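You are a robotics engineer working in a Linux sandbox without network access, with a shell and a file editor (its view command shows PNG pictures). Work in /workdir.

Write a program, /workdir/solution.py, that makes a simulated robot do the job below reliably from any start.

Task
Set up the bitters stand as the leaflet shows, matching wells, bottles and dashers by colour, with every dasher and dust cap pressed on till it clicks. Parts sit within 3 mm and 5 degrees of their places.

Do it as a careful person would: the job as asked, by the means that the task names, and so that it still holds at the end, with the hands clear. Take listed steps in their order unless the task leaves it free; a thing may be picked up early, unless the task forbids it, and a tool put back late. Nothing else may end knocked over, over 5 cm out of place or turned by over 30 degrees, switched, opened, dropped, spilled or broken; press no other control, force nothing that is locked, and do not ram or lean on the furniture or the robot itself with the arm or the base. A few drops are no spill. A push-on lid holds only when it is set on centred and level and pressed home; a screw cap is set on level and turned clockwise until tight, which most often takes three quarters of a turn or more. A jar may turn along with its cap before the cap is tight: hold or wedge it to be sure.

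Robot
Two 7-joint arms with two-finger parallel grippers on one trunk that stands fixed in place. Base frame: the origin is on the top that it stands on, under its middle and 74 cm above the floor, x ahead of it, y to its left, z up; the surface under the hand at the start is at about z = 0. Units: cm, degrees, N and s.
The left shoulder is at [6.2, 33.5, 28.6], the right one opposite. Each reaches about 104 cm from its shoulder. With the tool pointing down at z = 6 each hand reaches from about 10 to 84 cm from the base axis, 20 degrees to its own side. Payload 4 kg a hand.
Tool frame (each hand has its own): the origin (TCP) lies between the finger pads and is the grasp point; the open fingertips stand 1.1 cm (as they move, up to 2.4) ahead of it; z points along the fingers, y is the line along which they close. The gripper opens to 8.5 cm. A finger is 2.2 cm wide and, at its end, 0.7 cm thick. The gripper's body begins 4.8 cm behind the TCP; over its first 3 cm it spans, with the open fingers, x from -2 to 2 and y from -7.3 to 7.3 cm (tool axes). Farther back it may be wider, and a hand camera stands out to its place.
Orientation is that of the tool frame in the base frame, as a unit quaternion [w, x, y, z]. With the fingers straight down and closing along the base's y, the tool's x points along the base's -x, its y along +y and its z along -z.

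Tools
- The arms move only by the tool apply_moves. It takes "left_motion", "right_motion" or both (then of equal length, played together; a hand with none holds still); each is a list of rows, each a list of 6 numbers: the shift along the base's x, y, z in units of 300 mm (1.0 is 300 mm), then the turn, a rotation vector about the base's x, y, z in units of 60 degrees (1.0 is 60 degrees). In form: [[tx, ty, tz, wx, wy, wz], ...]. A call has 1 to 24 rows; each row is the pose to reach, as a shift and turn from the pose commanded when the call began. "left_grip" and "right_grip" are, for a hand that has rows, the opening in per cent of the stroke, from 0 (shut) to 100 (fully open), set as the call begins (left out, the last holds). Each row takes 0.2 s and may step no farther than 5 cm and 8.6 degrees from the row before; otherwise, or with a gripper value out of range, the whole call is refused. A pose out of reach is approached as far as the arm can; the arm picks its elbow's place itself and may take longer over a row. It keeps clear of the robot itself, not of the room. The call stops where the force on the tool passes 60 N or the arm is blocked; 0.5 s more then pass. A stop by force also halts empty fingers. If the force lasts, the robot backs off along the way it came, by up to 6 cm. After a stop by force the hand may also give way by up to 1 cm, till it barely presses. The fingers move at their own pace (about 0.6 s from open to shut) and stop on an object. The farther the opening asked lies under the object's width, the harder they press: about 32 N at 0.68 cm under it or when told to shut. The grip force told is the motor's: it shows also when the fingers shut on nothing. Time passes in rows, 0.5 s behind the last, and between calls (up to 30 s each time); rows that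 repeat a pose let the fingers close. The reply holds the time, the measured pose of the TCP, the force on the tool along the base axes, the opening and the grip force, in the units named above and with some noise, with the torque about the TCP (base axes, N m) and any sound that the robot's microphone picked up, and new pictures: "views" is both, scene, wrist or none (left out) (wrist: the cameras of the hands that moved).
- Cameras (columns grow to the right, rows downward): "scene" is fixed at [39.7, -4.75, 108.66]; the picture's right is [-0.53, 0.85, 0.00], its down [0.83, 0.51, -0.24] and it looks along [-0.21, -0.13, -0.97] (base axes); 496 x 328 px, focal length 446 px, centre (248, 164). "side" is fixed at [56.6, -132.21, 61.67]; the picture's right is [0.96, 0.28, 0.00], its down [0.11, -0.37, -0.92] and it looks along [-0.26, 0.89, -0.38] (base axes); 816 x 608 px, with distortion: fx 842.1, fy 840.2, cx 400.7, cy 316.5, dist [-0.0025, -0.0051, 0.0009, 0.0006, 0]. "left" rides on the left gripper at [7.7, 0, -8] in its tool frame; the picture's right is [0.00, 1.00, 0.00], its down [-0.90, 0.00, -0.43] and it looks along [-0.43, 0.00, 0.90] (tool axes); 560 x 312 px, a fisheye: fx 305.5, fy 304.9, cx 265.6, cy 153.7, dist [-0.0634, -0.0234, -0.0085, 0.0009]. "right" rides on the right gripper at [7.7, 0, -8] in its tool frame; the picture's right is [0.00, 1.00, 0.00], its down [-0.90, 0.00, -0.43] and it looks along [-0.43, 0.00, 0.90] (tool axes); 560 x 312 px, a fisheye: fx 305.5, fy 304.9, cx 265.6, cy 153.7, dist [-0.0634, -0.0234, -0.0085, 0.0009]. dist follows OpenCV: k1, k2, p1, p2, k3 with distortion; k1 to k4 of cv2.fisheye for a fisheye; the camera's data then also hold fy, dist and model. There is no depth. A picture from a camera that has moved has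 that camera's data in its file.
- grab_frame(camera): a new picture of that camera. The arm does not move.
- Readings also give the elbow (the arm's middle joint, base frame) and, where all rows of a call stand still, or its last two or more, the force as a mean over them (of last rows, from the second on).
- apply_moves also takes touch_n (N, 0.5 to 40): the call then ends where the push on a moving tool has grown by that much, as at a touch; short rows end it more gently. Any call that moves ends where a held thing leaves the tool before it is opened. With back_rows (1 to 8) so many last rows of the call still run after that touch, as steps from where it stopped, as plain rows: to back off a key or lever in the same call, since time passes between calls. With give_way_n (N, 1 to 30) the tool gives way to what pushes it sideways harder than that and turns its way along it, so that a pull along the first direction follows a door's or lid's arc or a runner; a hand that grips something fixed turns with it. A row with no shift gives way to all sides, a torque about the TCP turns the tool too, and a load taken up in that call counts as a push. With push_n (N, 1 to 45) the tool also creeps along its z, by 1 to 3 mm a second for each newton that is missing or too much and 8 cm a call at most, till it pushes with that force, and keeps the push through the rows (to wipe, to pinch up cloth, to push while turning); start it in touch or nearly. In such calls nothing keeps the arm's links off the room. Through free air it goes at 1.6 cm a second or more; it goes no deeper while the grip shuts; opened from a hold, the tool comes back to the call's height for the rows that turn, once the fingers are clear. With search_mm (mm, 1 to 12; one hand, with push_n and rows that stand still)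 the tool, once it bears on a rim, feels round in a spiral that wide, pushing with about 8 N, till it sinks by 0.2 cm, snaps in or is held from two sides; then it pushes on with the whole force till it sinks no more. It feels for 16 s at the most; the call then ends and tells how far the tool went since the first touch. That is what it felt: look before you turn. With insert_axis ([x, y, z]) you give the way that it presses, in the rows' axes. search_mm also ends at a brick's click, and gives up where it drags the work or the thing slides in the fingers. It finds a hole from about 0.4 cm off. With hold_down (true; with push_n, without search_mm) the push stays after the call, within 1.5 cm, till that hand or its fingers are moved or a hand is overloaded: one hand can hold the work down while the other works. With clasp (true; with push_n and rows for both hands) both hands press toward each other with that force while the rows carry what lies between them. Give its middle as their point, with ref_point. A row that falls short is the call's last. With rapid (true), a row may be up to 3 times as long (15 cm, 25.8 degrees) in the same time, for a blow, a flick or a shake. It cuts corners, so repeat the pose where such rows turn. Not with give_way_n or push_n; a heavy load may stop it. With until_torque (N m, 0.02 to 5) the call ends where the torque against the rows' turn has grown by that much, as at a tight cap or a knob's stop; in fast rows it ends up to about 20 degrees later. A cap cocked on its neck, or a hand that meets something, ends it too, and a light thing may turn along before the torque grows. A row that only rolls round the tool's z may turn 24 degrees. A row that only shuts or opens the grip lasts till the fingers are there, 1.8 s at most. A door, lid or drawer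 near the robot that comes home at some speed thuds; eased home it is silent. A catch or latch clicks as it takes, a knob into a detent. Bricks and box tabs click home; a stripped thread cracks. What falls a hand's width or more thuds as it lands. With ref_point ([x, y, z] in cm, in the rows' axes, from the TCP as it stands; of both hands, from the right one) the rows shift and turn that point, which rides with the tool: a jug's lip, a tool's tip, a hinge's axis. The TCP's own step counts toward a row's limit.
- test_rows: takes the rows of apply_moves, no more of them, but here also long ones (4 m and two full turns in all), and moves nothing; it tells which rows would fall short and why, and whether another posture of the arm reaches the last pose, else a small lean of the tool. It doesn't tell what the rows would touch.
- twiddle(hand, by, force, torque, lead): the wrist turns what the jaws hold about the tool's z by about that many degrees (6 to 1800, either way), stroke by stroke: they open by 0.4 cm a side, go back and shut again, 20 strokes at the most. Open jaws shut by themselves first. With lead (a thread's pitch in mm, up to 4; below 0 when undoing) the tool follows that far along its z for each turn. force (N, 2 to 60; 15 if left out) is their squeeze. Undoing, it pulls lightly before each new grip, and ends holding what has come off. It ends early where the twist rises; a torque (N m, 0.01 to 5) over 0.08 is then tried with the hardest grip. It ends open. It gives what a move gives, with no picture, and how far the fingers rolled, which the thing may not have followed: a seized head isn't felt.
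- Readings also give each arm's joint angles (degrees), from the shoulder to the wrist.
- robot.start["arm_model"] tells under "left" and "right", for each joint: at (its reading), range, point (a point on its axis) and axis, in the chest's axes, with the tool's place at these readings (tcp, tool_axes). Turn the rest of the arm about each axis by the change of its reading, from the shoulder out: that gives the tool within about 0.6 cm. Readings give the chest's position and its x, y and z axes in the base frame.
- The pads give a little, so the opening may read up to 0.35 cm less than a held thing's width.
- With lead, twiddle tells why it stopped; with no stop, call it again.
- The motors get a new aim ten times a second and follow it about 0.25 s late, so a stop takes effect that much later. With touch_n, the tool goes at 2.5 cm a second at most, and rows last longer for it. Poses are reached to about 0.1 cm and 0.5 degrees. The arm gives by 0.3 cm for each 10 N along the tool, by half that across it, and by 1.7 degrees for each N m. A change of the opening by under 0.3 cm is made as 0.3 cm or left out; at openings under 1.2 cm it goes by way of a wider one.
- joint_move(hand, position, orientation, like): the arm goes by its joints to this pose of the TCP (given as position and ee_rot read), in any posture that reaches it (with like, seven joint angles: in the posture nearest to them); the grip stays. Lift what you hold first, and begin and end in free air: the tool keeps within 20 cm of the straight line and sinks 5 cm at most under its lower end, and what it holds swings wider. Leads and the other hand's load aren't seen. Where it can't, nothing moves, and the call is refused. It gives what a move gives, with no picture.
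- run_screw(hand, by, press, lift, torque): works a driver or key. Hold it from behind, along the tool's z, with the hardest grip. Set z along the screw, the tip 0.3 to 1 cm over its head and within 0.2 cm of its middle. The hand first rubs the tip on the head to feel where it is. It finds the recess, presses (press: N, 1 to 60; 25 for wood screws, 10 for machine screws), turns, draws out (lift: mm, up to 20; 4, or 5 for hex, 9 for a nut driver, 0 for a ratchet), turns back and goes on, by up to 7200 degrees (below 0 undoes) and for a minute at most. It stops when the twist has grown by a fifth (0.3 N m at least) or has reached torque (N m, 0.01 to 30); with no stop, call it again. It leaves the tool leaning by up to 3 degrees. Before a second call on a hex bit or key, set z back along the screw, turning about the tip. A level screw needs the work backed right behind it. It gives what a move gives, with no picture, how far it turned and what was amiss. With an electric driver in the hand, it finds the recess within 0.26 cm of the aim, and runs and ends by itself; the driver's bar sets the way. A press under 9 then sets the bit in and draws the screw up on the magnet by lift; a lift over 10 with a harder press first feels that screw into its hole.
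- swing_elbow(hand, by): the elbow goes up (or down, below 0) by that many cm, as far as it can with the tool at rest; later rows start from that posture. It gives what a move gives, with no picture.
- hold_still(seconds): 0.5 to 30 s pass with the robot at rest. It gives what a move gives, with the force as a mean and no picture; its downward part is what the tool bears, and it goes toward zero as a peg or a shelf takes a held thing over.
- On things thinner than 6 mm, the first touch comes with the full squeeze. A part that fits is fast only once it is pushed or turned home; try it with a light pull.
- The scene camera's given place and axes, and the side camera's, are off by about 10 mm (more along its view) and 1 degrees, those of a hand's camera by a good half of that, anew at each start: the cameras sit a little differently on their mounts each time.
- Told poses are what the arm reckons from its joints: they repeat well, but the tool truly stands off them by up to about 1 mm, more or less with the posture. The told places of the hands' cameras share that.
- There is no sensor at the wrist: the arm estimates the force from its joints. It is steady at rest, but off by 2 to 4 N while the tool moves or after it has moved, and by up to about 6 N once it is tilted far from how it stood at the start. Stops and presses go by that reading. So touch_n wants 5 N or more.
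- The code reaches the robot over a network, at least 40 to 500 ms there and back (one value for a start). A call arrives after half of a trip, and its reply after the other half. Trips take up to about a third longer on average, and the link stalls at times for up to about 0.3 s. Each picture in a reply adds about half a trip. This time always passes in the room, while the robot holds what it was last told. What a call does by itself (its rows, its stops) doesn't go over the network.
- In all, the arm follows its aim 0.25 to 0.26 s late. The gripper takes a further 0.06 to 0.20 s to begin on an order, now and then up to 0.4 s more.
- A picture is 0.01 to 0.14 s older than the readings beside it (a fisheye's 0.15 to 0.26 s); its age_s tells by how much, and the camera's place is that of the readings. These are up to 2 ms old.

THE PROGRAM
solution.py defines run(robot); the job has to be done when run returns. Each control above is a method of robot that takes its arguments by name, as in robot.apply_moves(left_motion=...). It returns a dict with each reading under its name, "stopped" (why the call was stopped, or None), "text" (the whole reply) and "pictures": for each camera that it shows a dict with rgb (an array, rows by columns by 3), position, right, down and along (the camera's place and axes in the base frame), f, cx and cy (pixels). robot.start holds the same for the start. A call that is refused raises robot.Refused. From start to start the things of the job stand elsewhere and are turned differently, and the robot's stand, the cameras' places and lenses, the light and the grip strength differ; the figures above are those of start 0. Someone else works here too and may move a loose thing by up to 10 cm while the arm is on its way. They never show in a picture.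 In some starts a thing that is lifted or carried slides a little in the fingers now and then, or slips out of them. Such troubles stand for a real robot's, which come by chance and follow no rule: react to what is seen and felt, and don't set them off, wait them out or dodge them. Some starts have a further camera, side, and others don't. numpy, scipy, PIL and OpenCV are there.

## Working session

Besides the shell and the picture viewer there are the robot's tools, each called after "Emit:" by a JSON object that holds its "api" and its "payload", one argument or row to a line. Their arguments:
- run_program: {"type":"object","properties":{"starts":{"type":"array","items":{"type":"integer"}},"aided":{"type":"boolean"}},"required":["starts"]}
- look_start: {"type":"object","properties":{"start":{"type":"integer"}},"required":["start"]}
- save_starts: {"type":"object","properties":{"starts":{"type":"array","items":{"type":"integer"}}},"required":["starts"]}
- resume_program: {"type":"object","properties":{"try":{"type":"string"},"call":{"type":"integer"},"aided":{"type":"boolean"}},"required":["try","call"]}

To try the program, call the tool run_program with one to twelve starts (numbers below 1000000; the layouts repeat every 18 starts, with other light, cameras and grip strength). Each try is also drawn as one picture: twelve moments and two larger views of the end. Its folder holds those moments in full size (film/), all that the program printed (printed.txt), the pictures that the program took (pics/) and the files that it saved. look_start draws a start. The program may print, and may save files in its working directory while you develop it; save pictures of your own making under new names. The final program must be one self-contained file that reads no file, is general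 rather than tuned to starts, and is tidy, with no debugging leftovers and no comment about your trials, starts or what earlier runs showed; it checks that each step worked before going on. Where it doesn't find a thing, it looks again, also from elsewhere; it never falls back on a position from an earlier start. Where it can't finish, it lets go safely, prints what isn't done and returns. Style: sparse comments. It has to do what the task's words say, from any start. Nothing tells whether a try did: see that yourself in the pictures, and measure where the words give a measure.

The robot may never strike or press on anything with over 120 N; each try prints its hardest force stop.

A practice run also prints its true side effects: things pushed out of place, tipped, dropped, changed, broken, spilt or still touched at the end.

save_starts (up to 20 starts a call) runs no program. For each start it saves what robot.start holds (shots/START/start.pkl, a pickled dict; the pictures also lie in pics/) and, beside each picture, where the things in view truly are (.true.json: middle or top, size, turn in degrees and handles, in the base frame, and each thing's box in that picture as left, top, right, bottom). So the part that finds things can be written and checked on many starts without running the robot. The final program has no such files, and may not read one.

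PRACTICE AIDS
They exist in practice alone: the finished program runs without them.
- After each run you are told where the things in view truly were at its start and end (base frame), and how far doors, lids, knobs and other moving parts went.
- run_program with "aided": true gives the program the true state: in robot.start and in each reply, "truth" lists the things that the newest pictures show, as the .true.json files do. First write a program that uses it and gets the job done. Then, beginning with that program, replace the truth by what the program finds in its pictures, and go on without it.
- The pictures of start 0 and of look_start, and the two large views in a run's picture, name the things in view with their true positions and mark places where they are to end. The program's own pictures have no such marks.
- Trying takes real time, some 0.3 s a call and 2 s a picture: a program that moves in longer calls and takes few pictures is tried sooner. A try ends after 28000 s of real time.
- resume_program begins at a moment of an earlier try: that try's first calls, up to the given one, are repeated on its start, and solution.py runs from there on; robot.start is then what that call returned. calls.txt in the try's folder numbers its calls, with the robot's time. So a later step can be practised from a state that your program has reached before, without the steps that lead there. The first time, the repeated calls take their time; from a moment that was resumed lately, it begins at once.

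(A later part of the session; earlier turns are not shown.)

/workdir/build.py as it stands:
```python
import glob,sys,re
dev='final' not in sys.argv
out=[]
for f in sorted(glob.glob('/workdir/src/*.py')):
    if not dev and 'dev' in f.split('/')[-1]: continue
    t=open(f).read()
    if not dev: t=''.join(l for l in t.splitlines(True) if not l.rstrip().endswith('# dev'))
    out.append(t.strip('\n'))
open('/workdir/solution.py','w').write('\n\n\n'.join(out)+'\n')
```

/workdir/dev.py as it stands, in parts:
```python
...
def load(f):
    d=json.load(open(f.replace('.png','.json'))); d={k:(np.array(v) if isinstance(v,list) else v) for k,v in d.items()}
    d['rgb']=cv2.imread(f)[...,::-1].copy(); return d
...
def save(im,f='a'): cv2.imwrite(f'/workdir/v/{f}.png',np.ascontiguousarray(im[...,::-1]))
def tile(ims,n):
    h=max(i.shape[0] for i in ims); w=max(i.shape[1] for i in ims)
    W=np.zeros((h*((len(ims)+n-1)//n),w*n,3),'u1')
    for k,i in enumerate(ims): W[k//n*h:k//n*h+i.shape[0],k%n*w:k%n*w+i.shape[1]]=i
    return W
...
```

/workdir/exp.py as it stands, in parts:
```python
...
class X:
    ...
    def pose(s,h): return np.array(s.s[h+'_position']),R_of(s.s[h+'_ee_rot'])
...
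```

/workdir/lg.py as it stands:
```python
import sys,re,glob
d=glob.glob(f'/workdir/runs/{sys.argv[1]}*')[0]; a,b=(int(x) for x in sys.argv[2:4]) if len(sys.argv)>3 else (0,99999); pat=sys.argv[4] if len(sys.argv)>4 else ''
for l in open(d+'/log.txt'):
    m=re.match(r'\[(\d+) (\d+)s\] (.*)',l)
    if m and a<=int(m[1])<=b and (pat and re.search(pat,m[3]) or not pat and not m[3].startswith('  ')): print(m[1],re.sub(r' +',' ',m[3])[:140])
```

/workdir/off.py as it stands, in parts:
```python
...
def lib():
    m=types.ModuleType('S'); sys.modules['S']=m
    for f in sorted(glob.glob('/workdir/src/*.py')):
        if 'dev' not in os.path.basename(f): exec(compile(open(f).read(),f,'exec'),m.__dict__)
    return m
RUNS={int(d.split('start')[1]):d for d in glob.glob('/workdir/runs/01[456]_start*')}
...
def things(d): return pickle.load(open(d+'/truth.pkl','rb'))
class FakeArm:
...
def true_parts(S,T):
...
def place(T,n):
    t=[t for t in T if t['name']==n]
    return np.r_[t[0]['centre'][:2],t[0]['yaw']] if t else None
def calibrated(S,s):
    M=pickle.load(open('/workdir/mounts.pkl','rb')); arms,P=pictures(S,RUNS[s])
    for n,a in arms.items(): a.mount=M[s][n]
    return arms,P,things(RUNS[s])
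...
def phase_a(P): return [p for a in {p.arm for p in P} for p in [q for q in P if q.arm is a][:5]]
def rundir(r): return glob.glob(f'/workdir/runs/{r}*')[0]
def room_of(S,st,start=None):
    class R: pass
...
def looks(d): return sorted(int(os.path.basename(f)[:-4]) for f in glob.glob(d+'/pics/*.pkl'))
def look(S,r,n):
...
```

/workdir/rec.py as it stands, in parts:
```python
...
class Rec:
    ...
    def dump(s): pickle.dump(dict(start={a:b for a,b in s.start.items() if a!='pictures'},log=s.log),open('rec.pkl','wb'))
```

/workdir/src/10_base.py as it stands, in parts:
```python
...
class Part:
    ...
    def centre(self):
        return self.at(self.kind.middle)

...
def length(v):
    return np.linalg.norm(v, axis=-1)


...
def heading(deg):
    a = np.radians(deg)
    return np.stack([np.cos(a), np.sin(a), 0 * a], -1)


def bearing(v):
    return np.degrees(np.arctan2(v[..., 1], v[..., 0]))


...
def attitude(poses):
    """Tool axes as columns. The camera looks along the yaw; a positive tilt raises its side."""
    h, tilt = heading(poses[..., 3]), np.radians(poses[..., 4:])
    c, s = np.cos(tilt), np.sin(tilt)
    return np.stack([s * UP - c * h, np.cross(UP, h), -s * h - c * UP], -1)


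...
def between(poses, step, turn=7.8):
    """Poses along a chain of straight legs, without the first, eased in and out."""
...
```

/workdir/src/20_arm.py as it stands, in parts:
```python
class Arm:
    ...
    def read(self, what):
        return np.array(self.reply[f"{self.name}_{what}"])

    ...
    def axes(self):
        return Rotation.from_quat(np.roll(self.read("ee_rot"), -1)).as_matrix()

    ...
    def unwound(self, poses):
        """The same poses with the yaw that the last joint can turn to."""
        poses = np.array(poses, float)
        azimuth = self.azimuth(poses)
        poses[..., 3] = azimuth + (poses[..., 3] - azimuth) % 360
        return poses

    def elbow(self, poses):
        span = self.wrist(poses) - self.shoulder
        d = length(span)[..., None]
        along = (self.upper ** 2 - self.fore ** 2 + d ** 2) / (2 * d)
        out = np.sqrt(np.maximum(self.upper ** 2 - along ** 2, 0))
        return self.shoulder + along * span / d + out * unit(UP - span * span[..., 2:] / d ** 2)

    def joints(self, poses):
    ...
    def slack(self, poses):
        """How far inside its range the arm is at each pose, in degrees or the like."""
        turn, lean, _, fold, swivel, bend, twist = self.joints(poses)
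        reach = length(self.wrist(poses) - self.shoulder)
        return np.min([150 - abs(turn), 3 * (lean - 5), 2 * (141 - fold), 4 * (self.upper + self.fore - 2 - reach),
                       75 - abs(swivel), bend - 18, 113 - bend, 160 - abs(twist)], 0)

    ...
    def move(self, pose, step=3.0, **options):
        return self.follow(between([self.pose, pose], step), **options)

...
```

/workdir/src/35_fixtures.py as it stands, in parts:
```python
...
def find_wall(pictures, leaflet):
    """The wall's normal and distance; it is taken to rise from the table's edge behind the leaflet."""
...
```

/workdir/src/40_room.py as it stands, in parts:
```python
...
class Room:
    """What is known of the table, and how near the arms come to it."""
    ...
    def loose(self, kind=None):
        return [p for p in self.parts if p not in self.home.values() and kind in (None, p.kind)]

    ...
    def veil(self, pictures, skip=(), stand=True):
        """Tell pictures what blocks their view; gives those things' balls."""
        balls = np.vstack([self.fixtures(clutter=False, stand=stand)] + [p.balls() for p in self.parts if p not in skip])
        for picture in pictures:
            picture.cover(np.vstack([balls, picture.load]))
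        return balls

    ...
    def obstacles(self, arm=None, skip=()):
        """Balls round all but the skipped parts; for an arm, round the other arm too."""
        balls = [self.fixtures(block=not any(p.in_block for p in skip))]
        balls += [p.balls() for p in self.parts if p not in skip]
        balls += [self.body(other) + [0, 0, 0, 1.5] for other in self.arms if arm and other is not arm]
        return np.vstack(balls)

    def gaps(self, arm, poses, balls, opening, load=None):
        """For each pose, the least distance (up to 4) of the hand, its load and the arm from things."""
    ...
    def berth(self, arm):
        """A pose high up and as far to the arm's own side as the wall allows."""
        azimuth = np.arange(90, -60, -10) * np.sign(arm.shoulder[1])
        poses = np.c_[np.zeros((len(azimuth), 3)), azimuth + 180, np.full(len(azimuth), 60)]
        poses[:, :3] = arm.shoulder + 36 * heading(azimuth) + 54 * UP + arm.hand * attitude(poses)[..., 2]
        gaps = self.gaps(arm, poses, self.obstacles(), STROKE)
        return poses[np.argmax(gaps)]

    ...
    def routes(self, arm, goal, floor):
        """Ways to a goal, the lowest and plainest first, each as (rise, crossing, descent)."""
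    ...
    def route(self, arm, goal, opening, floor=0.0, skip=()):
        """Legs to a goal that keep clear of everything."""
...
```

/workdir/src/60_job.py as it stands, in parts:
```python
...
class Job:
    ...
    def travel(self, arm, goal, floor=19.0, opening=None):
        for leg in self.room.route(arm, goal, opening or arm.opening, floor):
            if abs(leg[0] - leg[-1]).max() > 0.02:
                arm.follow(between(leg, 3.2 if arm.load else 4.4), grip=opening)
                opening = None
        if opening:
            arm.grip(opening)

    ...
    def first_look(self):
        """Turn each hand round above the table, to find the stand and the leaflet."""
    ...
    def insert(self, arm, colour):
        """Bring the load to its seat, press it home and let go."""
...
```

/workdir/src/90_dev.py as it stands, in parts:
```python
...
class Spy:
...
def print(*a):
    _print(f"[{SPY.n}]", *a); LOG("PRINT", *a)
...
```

View /workdir/v/a.png

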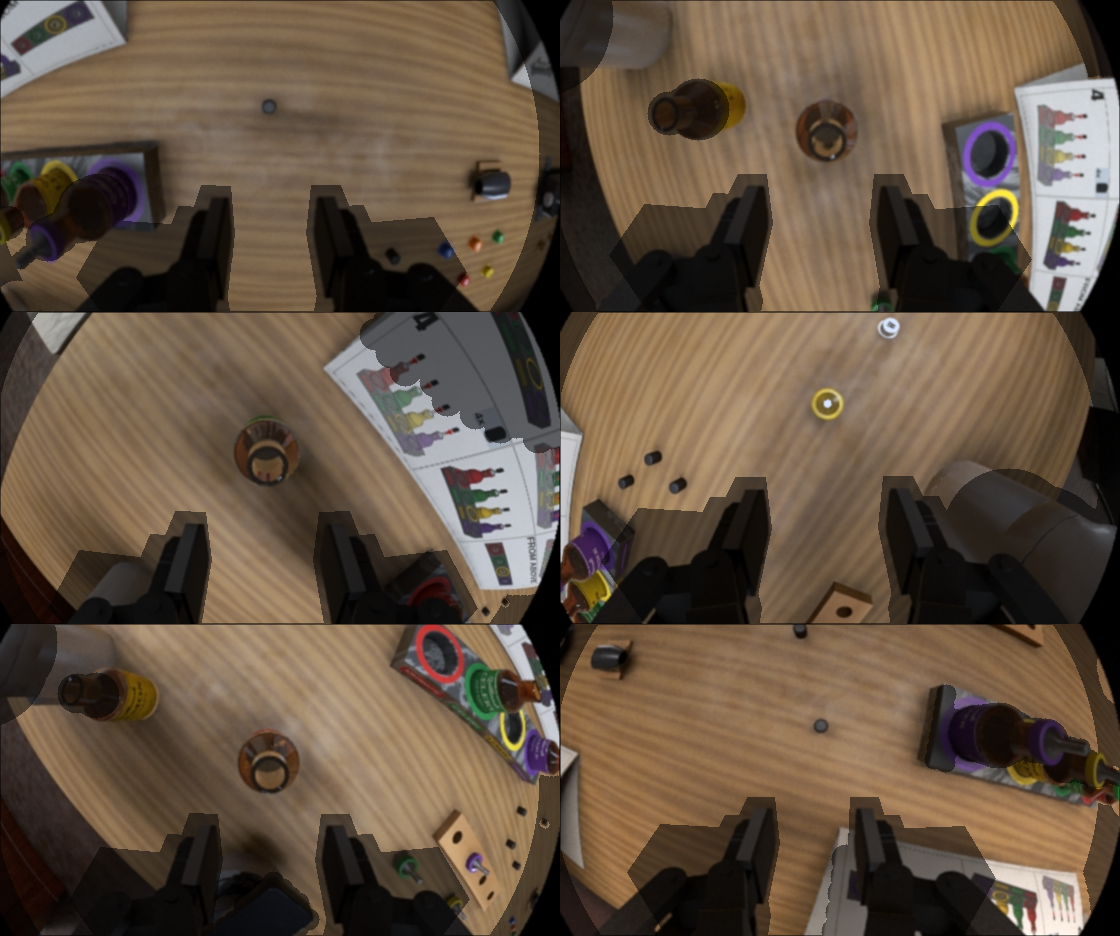

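```bash
cd /workdir && cat > /tmp/a2.py <<'EOF'
import sys; sys.path.insert(0,'/workdir')
from off import *
S=lib()
def setpose(arm,tcp,axes,joints=None):
    yaw=S.bearing(axes[:,1])-90
    arm.pose=arm.unwound(np.r_[tcp,yaw,np.degrees(np.arctan2(axes[2,0],-axes[2,2]))])
    arm.reply=dict(arm.reply); arm.reply[arm.name+'_position']=tcp; arm.reply[arm.name+'_elbow']=arm.elbow(arm.pose)
    from scipy.spatial.transform import Rotation as R
    arm.reply[arm.name+'_ee_rot']=np.roll(R.from_matrix(axes).as_quat(),1)
for s,who in [(36,0),(46,1),(50,1)]:
    r=f'022_start{s}'; d=rundir(r); last={}
    for n in looks(d)[::-1]:
        p,rm=look(S,r,n)
        if not last: room=rm
        last.setdefault(p.arm.name,p)
        if len(last)==2: break
    if s==36:
        room.stand=np.array([26.8,-4,316]); room.leaflet=np.array([42.25,8,317.8])
        P=[look(S,r,n)[0] for n in looks(d)]; room.veil(P); room.wall=S.find_wall(P,room.leaflet)
    for a in room.arms: setpose(a,last[a.name].tcp,last[a.name].axes); a.can_follow=lambda p:True
    arm=room.arms[who]; other=room.arms[1-who]
    if s!=36: other.pose=room.berth(other); setpose(other,other.pose[:3],S.attitude(other.pose))
    b=room.berth(arm); print(s,'wall',room.wall,'from',arm.pose,'other',other.pose,'berth',b,'slack',arm.slack(np.array([arm.pose,b])),'gaps',room.gaps(arm,np.array([arm.pose,b]),room.obstacles(arm),8.5))
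    balls=room.obstacles(arm)
    for legs in list(room.routes(arm,b,19))[:12]:
        paths=[S.between(l,1.5) for l in legs]
        print('  ',legs[0][1],[ (arm.slack(p).min().round(1),room.gaps(arm,p,balls,8.5).min().round(1)) for p in paths])
EOF
python3 /tmp/a2.py 2>&1 | sed 's/np.float64//g'
```

```text
36 wall (array([0.71, 0.7 , 0.  ]), (55.31159924512467)) from [ 45.81  -3.22  37.04 272.08   0.03] other [ 46.41 -59.1   36.97 282.86  -0.03] berth [ 54.47  -6.97  67.09 140.    60.  ] slack [15.75 14.44] gaps [4. 4.]
   [ 45.81  -3.22  37.04 272.08   0.03] [((15.8), (4.0)), ((-18.7), (4.0)), ((14.4), (4.0))]
   [ 45.81  -3.22  37.04 272.08   0.03] [((15.8), (4.0)), ((10.4), (4.0)), ((14.4), (4.0))]
   [ 45.81  -3.22  39.5  272.08   0.03] [((10.6), (4.0)), ((-19.8), (4.0)), ((14.4), (4.0))]
   [ 45.81  -3.22  39.5  272.08   0.03] [((10.6), (4.0)), ((6.3), (4.0)), ((14.4), (4.0))]
   [ 45.81  -3.22  42.   272.08   0.03] [((4.8), (4.0)), ((-21.8), (4.0)), ((14.4), (4.0))]
   [ 45.81  -3.22  42.   272.08   0.03] [((4.8), (4.0)), ((1.8), (4.0)), ((14.4), (4.0))]
   [ 44.35  -1.86  44.5  272.08   0.03] [((1.8), (4.0)), ((-22.8), (4.0)), ((14.4), (4.0))]
   [ 44.35  -1.86  44.5  272.08   0.03] [((1.8), (4.0)), ((-1.1), (4.0)), ((14.4), (4.0))]
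   [ 45.81  -3.22  67.09 272.08   0.03] [((-65.5), (4.0)), ((-73.6), (4.0)), ((14.4), (4.0))]
   [ 45.81  -3.22  67.09 272.08   0.03] [((-65.5), (4.0)), ((-64.7), (4.0)), ((14.4), (4.0))]
   [ 45.81  -3.22  37.04 272.08   0.03] [((15.8), (4.0)), ((-57.0), (4.0)), ((14.4), (4.0))]
   [ 45.81  -3.22  37.04 272.08   0.03] [((15.8), (4.0)), ((-92.8), (4.0)), ((14.4), (4.0))]
46 wall (array([-0.07,  1.  ,  0.  ]), (37.891332391511604)) from [ 46.55   7.29  24.01 369.15   0.1 ] other [ 54.07  -6.83  67.09 140.    60.  ] berth [  5.7  -96.25  67.09  90.    60.  ] slack [15.73 14.39] gaps [3.66 4.  ]
   [ 46.55   7.29  24.01 369.15   0.1 ] [((15.7), (3.7)), ((-43.2), (-3.1)), ((14.4), (4.0))]
   [ 46.55   7.29  24.01 369.15   0.1 ] [((15.7), (3.7)), ((12.8), (-4.9)), ((14.4), (4.0))]
   [ 46.55   7.29  26.5  369.15   0.1 ] [((15.7), (1.9)), ((-42.9), (-5.1)), ((14.4), (4.0))]
   [ 46.55   7.29  26.5  369.15   0.1 ] [((15.7), (1.9)), ((12.9), (-7.0)), ((14.4), (4.0))]
   [ 46.55   7.29  29.   369.15   0.1 ] [((15.7), (0.1)), ((-42.4), (-7.0)), ((14.4), (4.0))]
   [ 46.55   7.29  29.   369.15   0.1 ] [((15.7), (0.1)), ((13.1), (-9.1)), ((14.4), (4.0))]
   [ 46.55   7.29  31.5  369.15   0.1 ] [((15.7), (-1.7)), ((-41.7), (-8.8)), ((14.4), (4.0))]
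   [ 46.55   7.29  31.5  369.15   0.1 ] [((15.7), (-1.7)), ((13.2), (-11.3)), ((14.4), (4.0))]
   [ 46.55   7.29  34.   369.15   0.1 ] [((13.2), (-3.3)), ((-40.7), (-10.1)), ((14.4), (4.0))]
   [ 46.55   7.29  34.   369.15   0.1 ] [((13.2), (-3.3)), ((10.3), (-13.3)), ((14.4), (4.0))]
   [ 46.55   7.29  36.5  369.15   0.1 ] [((7.7), (-4.8)), ((-39.4), (-10.6)), ((14.4), (4.0))]
   [ 46.55   7.29  36.5  369.15   0.1 ] [((7.7), (-4.8)), ((6.2), (-12.2)), ((14.4), (4.0))]
50 wall (array([0.99, 0.1 , 0.  ]), (66.17804959721005)) from [ 31.98  12.02  26.98 220.02  -0.01] other [  5.98  96.34  67.09 270.    60.  ] berth [  5.79 -96.3   67.09  90.    60.  ] slack [35.2  14.39] gaps [4. 4.]
   [ 31.98  12.02  26.98 220.02  -0.01] [((35.2), (4.0)), ((-141.2), (4.0)), ((14.4), (4.0))]
   [ 31.98  12.02  26.98 220.02  -0.01] [((35.2), (4.0)), ((13.7), (-0.5)), ((14.4), (4.0))]
   [ 31.98  12.02  28.5  220.02  -0.01] [((32.7), (4.0)), ((-139.8), (4.0)), ((14.4), (4.0))]
   [ 31.98  12.02  28.5  220.02  -0.01] [((32.7), (4.0)), ((13.8), (-0.5)), ((14.4), (4.0))]
   [ 31.98  12.02  31.   220.02  -0.01] [((28.4), (4.0)), ((-137.2), (4.0)), ((14.4), (4.0))]
   [ 31.98  12.02  31.   220.02  -0.01] [((28.4), (4.0)), ((13.9), (-0.5)), ((14.4), (4.0))]
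   [ 31.98  12.02  33.5  220.02  -0.01] [((24.0), (4.0)), ((-133.9), (4.0)), ((14.4), (4.0))]
   [ 31.98  12.02  33.5  220.02  -0.01] [((24.0), (4.0)), ((14.0), (-0.5)), ((14.4), (4.0))]
   [ 31.98  12.02  36.   220.02  -0.01] [((19.4), (4.0)), ((-131.1), (4.0)), ((14.4), (4.0))]
   [ 31.98  12.02  36.   220.02  -0.01] [((19.4), (4.0)), ((14.1), (-0.6)), ((14.4), (4.0))]
   [ 31.98  12.02  38.5  220.02  -0.01] [((14.5), (4.0)), ((-128.7), (4.0)), ((14.4), (4.0))]
   [ 31.98  12.02  38.5  220.02  -0.01] [((14.5), (4.0)), ((14.2), (-0.6)), ((14.4), (4.0))]
```

```bash
cd /workdir && cat > /tmp/a3.py <<'EOF'
import sys; sys.path.insert(0,'/workdir')
from off import *
ims=[]
for s in (46,53,36):
    d=rundir(f'022_start{s}')
    ims.append(cv2.resize(load(d+'/pics/000_scene.png')['rgb'],(496,328)))
for s in (10,28,46,17,35,53,0):
    for f in glob.glob(f'/workdir/shots/{s}/pics/*side.png')[:1]+glob.glob(f'/workdir/runs/*start{s}/pics/000_side.png')[:1]:
        print(f); ims.append(cv2.resize(load(f)['rgb'],(496,370))); break
save(tile(ims[:6],3))
S=lib()
for s in sorted(RUNS):
    arms,P,T=calibrated(S,s); room=S.Room([]); room.leaflet=place(T,'leaflet')
    n,d=S.find_wall(phase_a(P),room.leaflet); print(s%18,S.bearing(n).round(),round(d,1),'leaflet',round(room.leaflet[:2]@n[:2],1),'shoulders',(np.array([[6.2,33.5],[6.2,-33.5]])@n[:2]).round(1))
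EOF
python3 /tmp/a3.py
```

```text
/workdir/shots/10/pics/000_side.png
/workdir/runs/014_start28/pics/000_side.png
/workdir/runs/022_start46/pics/000_side.png
/workdir/shots/17/pics/000_side.png
/workdir/runs/014_start35/pics/000_side.png
/workdir/runs/022_start53/pics/000_side.png
/workdir/shots/0/pics/000_side.png
0 50.0 49.8 leaflet 33.6 shoulders [ 29.6 -21.7]
1 6.0 72.4 leaflet 59.4 shoulders [9.7 2.7]
2 0.0 75.0 leaflet 58.6 shoulders [6.2 6.2]
3 0.0 75.0 leaflet 58.5 shoulders [6.2 6.2]
4 0.0 75.0 leaflet 59.1 shoulders [6.2 6.2]
5 0.0 75.0 leaflet 59.3 shoulders [6.2 6.2]
6 0.0 75.0 leaflet 53.8 shoulders [6.2 6.2]
7 0.0 75.0 leaflet 49.7 shoulders [6.2 6.2]
8 0.0 75.0 leaflet 61.3 shoulders [6.2 6.2]
9 0.0 75.0 leaflet 60.1 shoulders [6.2 6.2]
10 96.0 36.8 leaflet 23.4 shoulders [ 32.7 -34. ]
11 0.0 70.0 leaflet 55.6 shoulders [6.2 6.2]
12 0.0 75.0 leaflet 56.3 shoulders [6.2 6.2]
13 0.0 75.0 leaflet 60.7 shoulders [6.2 6.2]
14 0.0 70.0 leaflet 49.1 shoulders [6.2 6.2]
15 0.0 75.0 leaflet 61.0 shoulders [6.2 6.2]
16 0.0 75.0 leaflet 59.0 shoulders [6.2 6.2]
17 93.0 37.2 leaflet 25.5 shoulders [ 33.1 -33.8]
```

View /workdir/v/a.png

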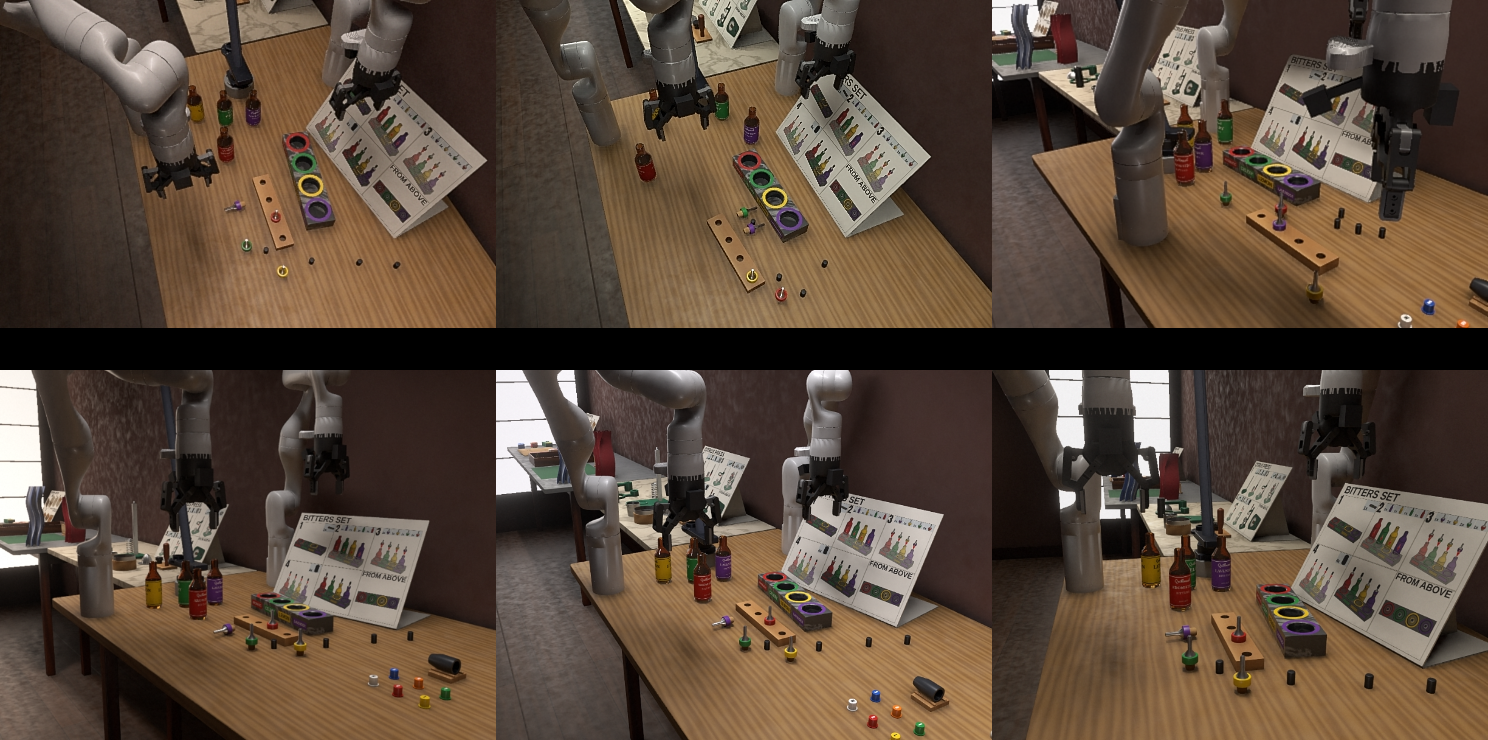

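```bash
cd /workdir && for s in 42 49 51 43; do python3 lg.py 022_start$s 0 9999 'pick|shift|grip|PRINT|test_rows' | grep -B3 "no way to carry" | grep -v '^--' | sed "s/^/$s: /"; done; echo; python3 lg.py 022_start38 0 9999 'block|pick yellow dasher|grip 0|PRINT|apply_moves st'; python3 lg.py 022_start38 0 9999 'dasher yellow'; echo; python3 lg.py 022_start53 505 520; sed -n '511,515p' runs/022_start53/calls.txt; echo;  python3 lg.py 022_start48 0 9999 'pick|track|PRINT' | grep -B3 'not between'; for s in 49 53; do python3 lg.py 022_start$s 0 9999 'pick|track|load|PRINT' | grep -B4 'belongs'; done
```

```text
42: 273 grip 2.68 44.6 [0.04 0.03 3.72]
42: 291 pick purple dasher left [ 9.4 -0.6 3.4 180. -30. ] 4.82 7.3
42: 296 grip 2.68 44.9 [0.96 0. 3.43]
42: 297 PRINT Setback: there is no way to carry the purple dasher.
49: 140 grip 2.19 37.7 [-0.01 -0.04 13.52]
49: 156 pick yellow bottle right [ 15.4 28. 13.6 135. -15. ] 4.57 10.3
49: 161 grip 2.24 37.9 [ 3.25 -0.04 13.18]
49: 162 PRINT Setback: there is no way to carry the yellow bottle.
51: 176 grip 2.25 27.6 [-0.03 -0.12 13.57]
51: 192 pick yellow bottle right [ 7.6 23.3 13.6 120. -15. ] 4.57 9.7
51: 197 grip 2.28 27.8 [ 3.2 0.02 13.16]
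51: 198 PRINT Setback: there is no way to carry the yellow bottle.
43: 344 shift yellow dasher [18. 4. 0.] None
43: 352 pick yellow dasher right [ 18.2 4.8 2.8 255.1 -30. ] 4.82 6.6
43: 358 grip 2.69 40.4 [-1.73 -0. 2.68]
43: 359 PRINT Setback: there is no way to carry the yellow dasher.
43: 361 PRINT CRASH Trouble('there is no way to carry the yellow dasher') [('run', 1514), ('work', 1507), ('recover', 1480), ('set_down', 1359), ('c

89 block [ 22.4 -26.8 90. ] 0.71467257
134 PRINT Setback: the purple bottle is no longer where it was.
170 block [ 22.4 -26.8 90. ] 0.6385791
297 pick yellow dasher left [ 15.9 -32.7 4.8 180. -15. ] 4.82 8.6
302 grip 0.71 32.9 [ 0.66 -0. 4.18]
303 PRINT Setback: the fingers did not close on the yellow dasher.
305 PRINT CRASH Trouble('the left arm did not get there: None') [('work', 1507), ('recover', 1482), ('move', 321), ('follow', 315), ('send', 303
305 PRINT end: home 7, sim 548s real 677s cpu 57s
89  dasher yellow [ 15.6 -32.4] ['-0.0: 0.80 0.70', '0.6: 0.74 0.60', '1.4: 0.61 0.42']
89  dasher yellow [ 22.4 -64. ] ['0.0: 0.49 0.32', '0.6: 0.45 0.36', '1.3: 0.67 0.43']
170  dasher yellow [ 15.6 -32.4] ['0.0: 0.72 0.49', '0.6: 0.69 0.56', '1.3: 0.56 0.36']
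170  dasher yellow [ 22.4 -64. ] ['-0.0: 0.43 0.34', '0.6: 0.41 0.30', '1.3: 0.58 0.46']
170  dasher yellow [ 27.6 -65.2] ['1.3: 0.39 0.34']
170  dasher yellow [ 28.8 -62. ] ['0.0: 0.30 0.38']

509 pick black dust cap left [ 71.7 9.6 3.2 105. 15. ] 3.4800000000000004 10.3
510 track black dust cap [0.12 0.05 0. ] 0.81 0.0
510 PRINT Setback: the black dust cap is no longer where it was.
514 apply_moves stopped in row 5 (left hand): the arm was blocked; the commanded pose is now the measured one
514 PRINT CRASH Trouble('the left arm did not get there: stopped in row 5 (left hand): the arm was blocked; the commanded pose is now the measur
514 Traceback (most recent call last):
514 PRINT end: home 9, sim 840s real 991s cpu 65s
511 837.5 s hold_still
512 838.6 s hold_still
513 838.7 s test_rows
514 840.2 s apply_moves

289 pick green dasher left [ 27.2 -21.6 3. 33.3 0. ] 4.82 6.7
290 track green dasher [ 0.25 0.39 -0. ] 0.72 0.42
293 track green dasher [ 0.07 -0.05 0.01] 1.0 0.33
293 PRINT Setback: the green dasher is not between the fingers.
446 load [-0.1 -0.09 0. ] 0.4 0.94
446 track purple dasher [ 0.05 0.02 -0.01] 1.0 0.34
448 load [ 0.02 -0.04 0.07] 0.2 0.79
448 track purple dasher [0.03 0.01 0.02] 1.0 0.26
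448 PRINT Setback: the purple dasher is not where it belongs.
253 track red dasher [ 0.16 0.05 -0. ] 0.62 0.62
256 track red dasher [-0.05 -0.07 0.04] 1.0 0.52
262 load [-0.01 0.04 -0.01] -0.1 0.46
262 track red bottle [0. 0. 0.] 1.0 0.0
262 PRINT Setback: the red bottle is not where it belongs.
```

```bash
cd /workdir && cat runs/022_start53/printed.txt | tail -12 | cut -c1-400; ls runs/022_start53/film; cat > /tmp/a4.py <<'EOF'
import sys; sys.path.insert(0,'/workdir')
from off import *
S=lib(); ims=[]
fs=sorted(glob.glob(rundir('022_start53')+'/film/*.png'))
for f in fs[-2:]: im=cv2.imread(f)[...,::-1]; ims.append(cv2.resize(im,(560,int(560*im.shape[0]/im.shape[1]))))
for s,n,xy in [(48,293,(27,-21)),(49,448,None),(53,262,None),(40,None,None)]:
    r=f'022_start{s}'
    if n is None: n=looks(rundir(r))[-4]
    p,room=look(S,r,n); print(s,n,p.tcp,p.position)
    room.veil([p]); ims.append(np.clip(p.rgb*1.3,0,255).astype('u1'))
save(tile(ims,2))
EOF
python3 /tmp/a4.py; python3 lg.py 022_start40 0 9999 'pick|track|load|feel|press|PRINT|heard' | tail -14
```

```text
[262] Setback: the red bottle is not where it belongs.
[510] Setback: the black dust cap is no longer where it was.
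[514] CRASH Trouble('the left arm did not get there: stopped in row 5 (left hand): the arm was blocked; the commanded pose is now the measured one') [('survey', 1294), ('views', 1242), ('travel', 1219), ('follow', 315), ('send', 303)]
[514] end: home 9, sim 840s real 991s cpu 65s
00_0s.png
01_41s.png
02_64s.png
03_104s.png
04_151s.png
05_217s.png
06_271s.png
07_375s.png
08_465s.png
09_647s.png
10_758s.png
11_840s.png
48 293 [ 27.42 -21.45   3.05] [ 20.24 -25.    11.12]
49 448 [41.18 -6.96 23.02] [47.58 -0.84 28.65]
53 262 [35.56  4.08 23.65] [37.71  4.1  34.96]
40 404 [41.36 11.97 23.12] [47.32 15.6  31.  ]
352 PRINT Setback: the black dust cap is no longer where it was.
392 pick black dust cap right [ 42.5 -32.8 3.3 210. 0. ] 3.4800000000000004 10.6
393 track black dust cap [-0. 0.05 -0. ] 0.81 0.98
396 track black dust cap [ 0. -0.03 -0.07] 1.0 0.79
402 load [-0. -0. -0.] 0.0 0.0
402 track purple dasher [-0.08 -0.13 0.01] 1.0 0.75
404 load [0. 0. 0.] 0.0 0.0
404 track purple dasher [-0. 0.01 -0.05] 1.0 0.8
407 feel [0. 0.] dz 0.34 [-2.8 0.9 1. ] [0.02 0.01]
408 press 20 [-0.9 1.3 11.2] 21.43 False
409 press 23 [-2.9 0.4 18.2] 21.42 False
410 press 26 [-2.6 -0.9 23.8] 21.42 False
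418 PRINT No click was heard from the black dust cap.
430 PRINT end: home 12, sim 860s real 1013s cpu 66s
```

View /workdir/v/a.png

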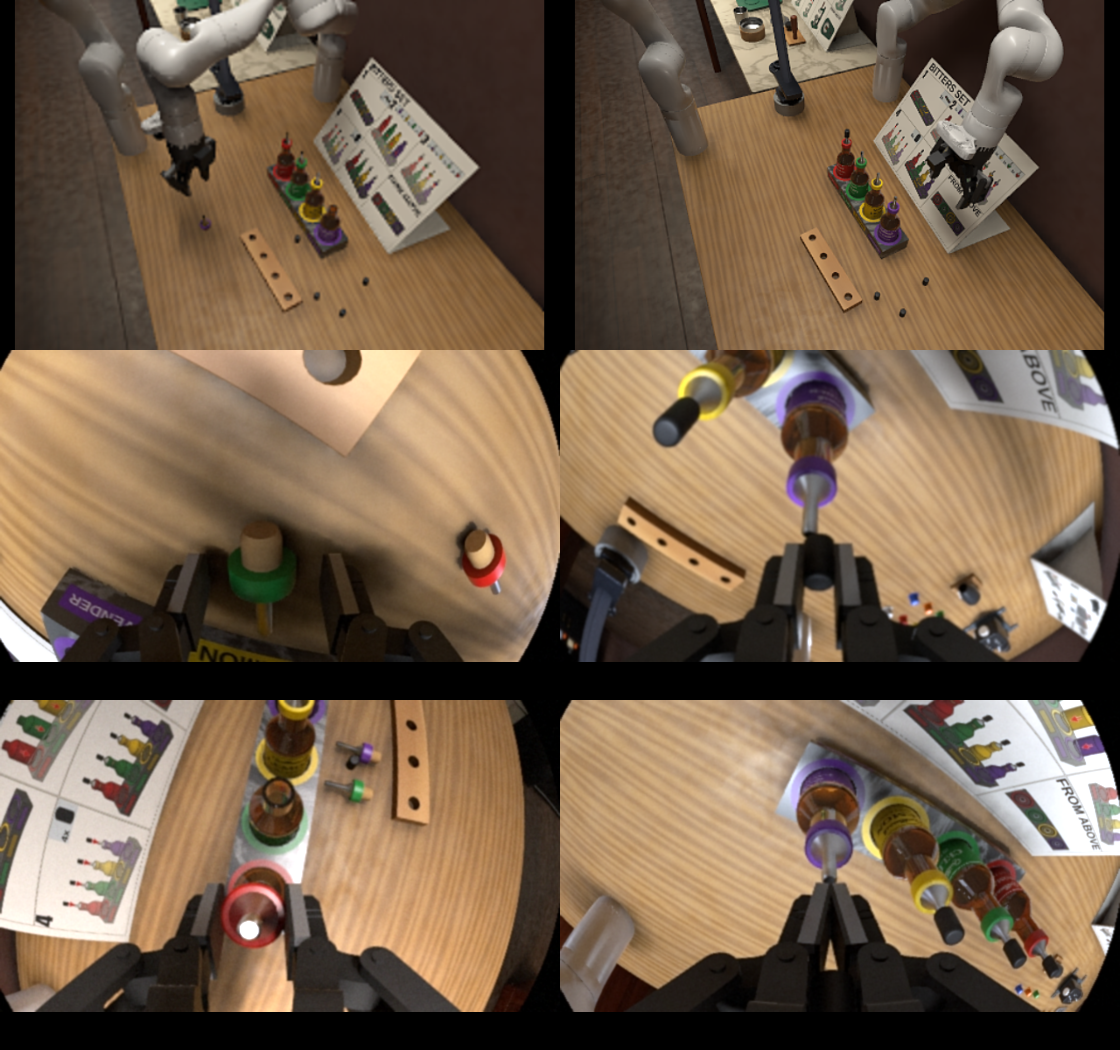

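```bash
cd /workdir && cat > /tmp/a5.py <<'EOF'
import sys; sys.path.insert(0,'/workdir')
from off import *
S=lib()
for d in sorted(glob.glob('runs/022_*')):
    s=int(d.split('start')[1]); T=true_parts(S,things(RUNS[18+s%18])); seen=set()
    for f in sorted(glob.glob(d+'/state_*.pkl')):
        st=pickle.load(open(f,'rb')); room,arms=room_of(S,st)
        for p in room.loose():
            e=min(S.length((q.centre-p.centre)[:2]) for q in T if q.kind is p.kind and q.colour==p.colour)
            k=(str(p),*p.centre[:2].round())
            if e>0.6 and k not in seen: seen.add(k); print(s,st['n'],p,p.centre.round(1),'off',round(e,1))
EOF
python3 /tmp/a5.py
cp solution.py /tmp/solution_keep.py
cat > solution.py <<'EOF'
def run(robot):
    r=robot.start
    for k in r:
        if k.startswith('left') : print(k,r[k])
    print(r['text'][:1500])
EOF
```

```text
42 339 purple dasher [22.   9.9  1.9] off 16.8
43 89 yellow dasher [ 14.7 -28.3   1.3] off 1.9
43 344 yellow dasher [18.   4.   1.4] off 32.4
48 285 red dasher [ 21.  -11.    1.4] off 22.1
48 326 red dasher [ 21.9 -11.1   1.4] off 21.9
48 345 red dasher [22.  4.  2.] off 36.9
48 393 green dasher [ 21.  -10.    1.4] off 13.2
48 417 green dasher [22.   3.9  2. ] off 26.2
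49 208 yellow bottle [26.1 17.8  4.4] off 14.9
49 486 black dust cap [26.2 -2.   1.1] off 15.9
51 238 yellow bottle [19.9 12.   4.4] off 16.5
53 323 red dasher [ 37.9 -10.    1.9] off 37.3
53 369 green dasher [ 39.  -10.    1.4] off 13.2
53 389 purple dasher [ 43.  -21.    1.4] off 21.4
```

Emit:
{"api": "resume_program", "payload": {
  "try": "runs/022_start53",
  "call": 514
}}

```text
start 53: the program ran to its end; ended at 840 s after 0 calls; force stops 0; side effects: none; picture: runs/023_start53/film.png
truly, at the start (base frame, cm): bitters stand middle [47.4, 5.0, 2.1], turned 4.0 degrees; red bitters bottle middle [27.7, -24.5, 6.8], turned -80.0 degrees; green bitters bottle middle [11.4, 5.1, 6.8], turned 90.0 degrees; yellow bitters bottle middle [6.2, -15.6, 6.8], turned -166.0 degrees; purple bitters bottle middle [25.4, 9.7, 6.8], turned 126.0 degrees; red dasher middle [74.9, -4.7, 3.0], turned -14.0 degrees; dust cap middle [54.2, -2.5, 1.1], turned -120.0 degrees; green dasher middle [50.5, -2.6, 1.3], turned 2.0 degrees; dust cap middle [76.3, 0.6, 1.1], turned 148.0 degrees; yellow dasher middle [68.5, -9.2, 3.6], turned -173.0 degrees; dust cap middle [70.6, -2.9, 1.1], turned -76.0 degrees; purple dasher middle [56.0, -2.9, 1.3], turned -1.0 degrees; dust cap middle [71.8, 9.2, 1.1], turned -129.0 degrees; leaflet middle [46.5, 28.1, 13.3], turned 0.0 degrees; drying block middle [59.9, -10.2, 1.0], turned 7.0 degrees
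truly, at the end (base frame, cm): bitters stand middle [47.4, 5.0, 2.1], turned 4.0 degrees; red bitters bottle middle [36.4, 4.1, 8.0], turned -80.0 degrees; green bitters bottle middle [43.7, 4.8, 8.0], turned 89.0 degrees; yellow bitters bottle middle [51.2, 5.3, 8.0], turned -164.0 degrees; purple bitters bottle middle [58.5, 5.7, 8.0], turned 126.0 degrees; red dasher middle [36.4, 4.1, 16.3], turned -13.0 degrees; dust cap middle [36.4, 4.1, 18.9], turned -61.0 degrees; green dasher middle [43.7, 4.8, 16.3], turned -59.0 degrees; dust cap middle [76.3, 0.6, 1.1], turned 148.0 degrees; yellow dasher middle [51.2, 5.3, 16.3], turned -175.0 degrees; dust cap middle [70.6, -2.9, 1.1], turned -76.0 degrees; purple dasher middle [58.5, 5.7, 16.3], turned -138.0 degrees; dust cap middle [71.8, 9.2, 1.1], turned -129.0 degrees; leaflet middle [46.5, 28.1, 13.3], turned 0.0 degrees; drying block middle [59.9, -10.2, 1.0], turned 7.0 degrees; blue button middle [94.0, -2.4, 0.9], turned 0.0 degrees
left_position [62.6, 15.53, 22.21]
left_ee_rot [0.066, 0.726, -0.68, 0.074]
left_contact_force [0.4, 1.8, 1.2]
left_wrist_torque [0.0, -0.03, -0.12]
left_opening 8.48
left_gripper_force 0.0
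left_joint angles [-9.3, 47.3, -46.3, 64.6, 23.1, 73.6, 56.2]
left_elbow [36.09, 38.7, 57.49]
left joints allow a turn about the tool's z of [140.0, -260.0]
t: 840.2
left_position: [62.6, 15.53, 22.21]
left_ee_rot: [0.066, 0.726, -0.68, 0.074]
left_contact_force: [0.4, 1.8, 1.2]
left_wrist_torque: [0.0, -0.03, -0.12]
left_opening: 8.48
left_gripper_force: 0.0
left_joint angles: [-9.3, 47.3, -46.3, 64.6, 23.1, 73.6, 56.2]
left_elbow: [36.09, 38.7, 57.49]
right_position: [6.02, -96.35, 67.12]
right_ee_rot: [-0.353, -0.611, 0.614, -0.354]
right_contact_force: [0.0, -1.4, -2.2]
right_wrist_torque: [-0.62, -0.23, 0.04]
right_opening: 4.23
right_gripper_force: 0.1
right_joint angles: [-115.8, 13.8, -39.0, 54.6, 18.4, 55.0, -9.7]
right_elbow: [1.22, -41.41, 69.5]
left joints allow a turn about the tool's z of: [140.0, -260.0]
the left upper arm leant on something, up to 23 N
chest position: [0.01, 0.01, 28.6]
chest axes: [[1.0, 0.0, 0.0001], [0.0, 1.0, 0.0001], [-0.0001, -0.0001, 1.0]]
stops so far: 1
stopped in row 5 (left hand): the arm was blocked; the commanded pose is now the measured one
```

```bash
cd /workdir
python3 build.py && cat >> solution.py <<'EOF'

def run(robot):
    global SPY; SPY = Spy(robot)
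    job = Job(SPY); job.first_look(); room = job.room; rng = np.random.default_rng(int(abs(robot.start["left_position"][1])*100)); D = []
    arm = job.arms[int(robot.start["left_position"][0]*100) % 2 if 0 else WHICH(robot)]
    other = job.arms[arm is job.arms[0]]
    a = other.unwound(np.r_[other.shoulder[:2] + 44 * heading(np.sign(other.shoulder[1]) * 85)[:2], 38, np.sign(other.shoulder[1]) * 85 + 180, 0])
    job.travel(other, a); job.busy = arm
    send = arm.send
    def logged(poses, *a, **k):
        r = send(poses, *a, **k); D.append((arm.name, poses, arm.read("joint angles"), arm.read("elbow"), arm.joints(arm.pose), arm.elbow(arm.pose))); return r
    arm.send = logged
    poses = []
    while len(poses) < 22:
        az = rng.uniform(-70, 50) * np.sign(arm.shoulder[1])
        p = np.r_[arm.shoulder[:2] + rng.uniform(28, 72) * heading(az)[:2], rng.uniform(20, 28), az + rng.uniform(25, 335), rng.choice([-30, -15, 0, 0, 0, 15, 30])]
        p = arm.unwound(p)
        if arm.slack(p) > 3 and room.gaps(arm, p[None], room.obstacles(arm), 8.5)[0] > 3 and p[0] > 8: poses.append(p)
    for i in [*range(22), *rng.permutation(22)]:
        try:
            for leg in room.route(arm, poses[i], 8.5, 20):
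                path = between(leg, 4.4)
                if abs(leg[0] - leg[-1]).max() > 0.02:
                    for rows in np.array_split(path, int(np.ceil(len(path) / 8))): arm.send(rows, pressing=True)
            arm.send(np.array([arm.pose] * 2)); D.append(("end", i)); arm.send(np.array([arm.pose] * 10)); D.append(("wait", i))
        except Trouble as e: print(i, e)
    pickle.dump(D, open("elbow.pkl", "wb"))
def WHICH(robot): return int(robot.start["right_joint angles"][1] < 0)
EOF
```

```text
(no output)
```

Emit:
{"api": "run_program", "payload": {
  "starts": [2,3]
}}

```text
start 2: the program ran to its end; ended at 511 s after 281 calls; force stops 0; side effects: none; picture: runs/024_start2/film.png
truly, at the start (base frame, cm): bitters stand middle [39.9, -2.1, 2.1], turned 90.0 degrees; red bitters bottle middle [28.3, 5.6, 6.8], turned 19.0 degrees; green bitters bottle middle [36.5, 23.6, 6.8], turned -39.0 degrees; yellow bitters bottle middle [14.8, 20.4, 6.8], turned 63.0 degrees; purple bitters bottle middle [24.5, 15.8, 6.8], turned 35.0 degrees; red dasher middle [8.7, -20.8, 3.0], turned 108.0 degrees; dust cap middle [27.3, -16.0, 1.1], turned 77.0 degrees; green dasher middle [25.3, -7.5, 3.0], turned 15.0 degrees; dust cap middle [42.8, -31.2, 1.1], turned 54.0 degrees; yellow dasher middle [15.6, -32.7, 3.0], turned -167.0 degrees; dust cap middle [41.0, -20.5, 1.1], turned 104.0 degrees; purple dasher middle [16.2, -13.3, 3.0], turned 33.0 degrees; dust cap middle [33.3, -29.2, 1.1], turned -86.0 degrees; leaflet middle [58.6, -5.5, 13.3], turned -85.0 degrees; nozzle middle [36.3, -58.6, 2.5], turned 172.0 degrees; nozzle rest middle [36.3, -59.5, 0.7], turned -90.0 degrees
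truly, at the end (base frame, cm): bitters stand middle [39.9, -2.1, 2.1], turned 90.0 degrees; red bitters bottle middle [28.3, 5.6, 6.8], turned 19.0 degrees; green bitters bottle middle [36.5, 23.6, 6.8], turned -39.0 degrees; yellow bitters bottle middle [14.8, 20.4, 6.8], turned 63.0 degrees; purple bitters bottle middle [24.5, 15.8, 6.8], turned 35.0 degrees; red dasher middle [8.7, -20.8, 3.0], turned 108.0 degrees; dust cap middle [27.3, -16.0, 1.1], turned 77.0 degrees; green dasher middle [25.3, -7.5, 3.0], turned 15.0 degrees; dust cap middle [42.8, -31.2, 1.1], turned 54.0 degrees; yellow dasher middle [15.6, -32.7, 3.0], turned -167.0 degrees; dust cap middle [41.0, -20.5, 1.1], turned 104.0 degrees; purple dasher middle [16.2, -13.3, 3.0], turned 33.0 degrees; dust cap middle [33.3, -29.2, 1.1], turned -86.0 degrees; peg board middle [44.8, 80.5, 1.1], turned -90.0 degrees; leaflet middle [63.8, 87.2, 13.3], turned -86.0 degrees; juice funnel middle [30.3, 87.0, 3.0], turned 90.0 degrees

start 3: the program ran to its end; ended at 505 s after 286 calls; force stops 0; side effects: none; picture: runs/024_start3/film.png
truly, at the start (base frame, cm): bitters stand middle [32.0, -3.2, 2.1], turned -88.0 degrees; red bitters bottle middle [12.8, 13.1, 6.8], turned 125.0 degrees; green bitters bottle middle [26.7, 33.0, 6.8], turned 97.0 degrees; yellow bitters bottle middle [8.5, 24.3, 6.8], turned -171.0 degrees; purple bitters bottle middle [39.3, 19.9, 6.8], turned -46.0 degrees; red dasher middle [29.1, -22.8, 3.0], turned -155.0 degrees; dust cap middle [41.7, -18.9, 1.1], turned 123.0 degrees; green dasher middle [21.3, -9.8, 3.0], turned 75.0 degrees; dust cap middle [39.3, -36.8, 1.1], turned -154.0 degrees; yellow dasher middle [30.4, -34.9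, 1.3], turned -91.0 degrees; dust cap middle [51.2, -22.6, 1.1], turned -123.0 degrees; purple dasher middle [16.1, -18.4, 3.0], turned 147.0 degrees; dust cap middle [37.4, -27.3, 1.1], turned -175.0 degrees; leaflet middle [58.5, 3.0, 13.3], turned -95.0 degrees; drying block middle [22.3, -27.0, 1.0], turned -90.0 degrees; nozzle middle [36.3, -58.6, 2.5], turned 172.0 degrees
truly, at the end (base frame, cm): bitters stand middle [32.0, -3.2, 2.1], turned -88.0 degrees; red bitters bottle middle [12.8, 13.1, 6.8], turned 125.0 degrees; green bitters bottle middle [26.7, 33.0, 6.8], turned 97.0 degrees; yellow bitters bottle middle [8.5, 24.3, 6.8], turned -171.0 degrees; purple bitters bottle middle [39.3, 19.9, 6.8], turned -46.0 degrees; red dasher middle [29.1, -22.8, 3.0], turned -155.0 degrees; dust cap middle [41.7, -18.9, 1.1], turned 123.0 degrees; green dasher middle [21.3, -9.8, 3.0], turned 75.0 degrees; dust cap middle [39.3, -36.8, 1.1], turned -154.0 degrees; yellow dasher middle [30.4, -34.9, 1.3], turned -91.0 degrees; dust cap middle [51.2, -22.6, 1.1], turned -123.0 degrees; purple dasher middle [16.1, -18.4, 3.0], turned 147.0 degrees; dust cap middle [37.4, -27.3, 1.1], turned -175.0 degrees; nozzle middle [36.3, -58.6, 2.5], turned 172.0 degrees; nozzle rest middle [36.3, -59.5, 0.7], turned -90.0 degrees; leaflet middle [59.2, -85.0, 13.3], turned -90.0 degrees
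```

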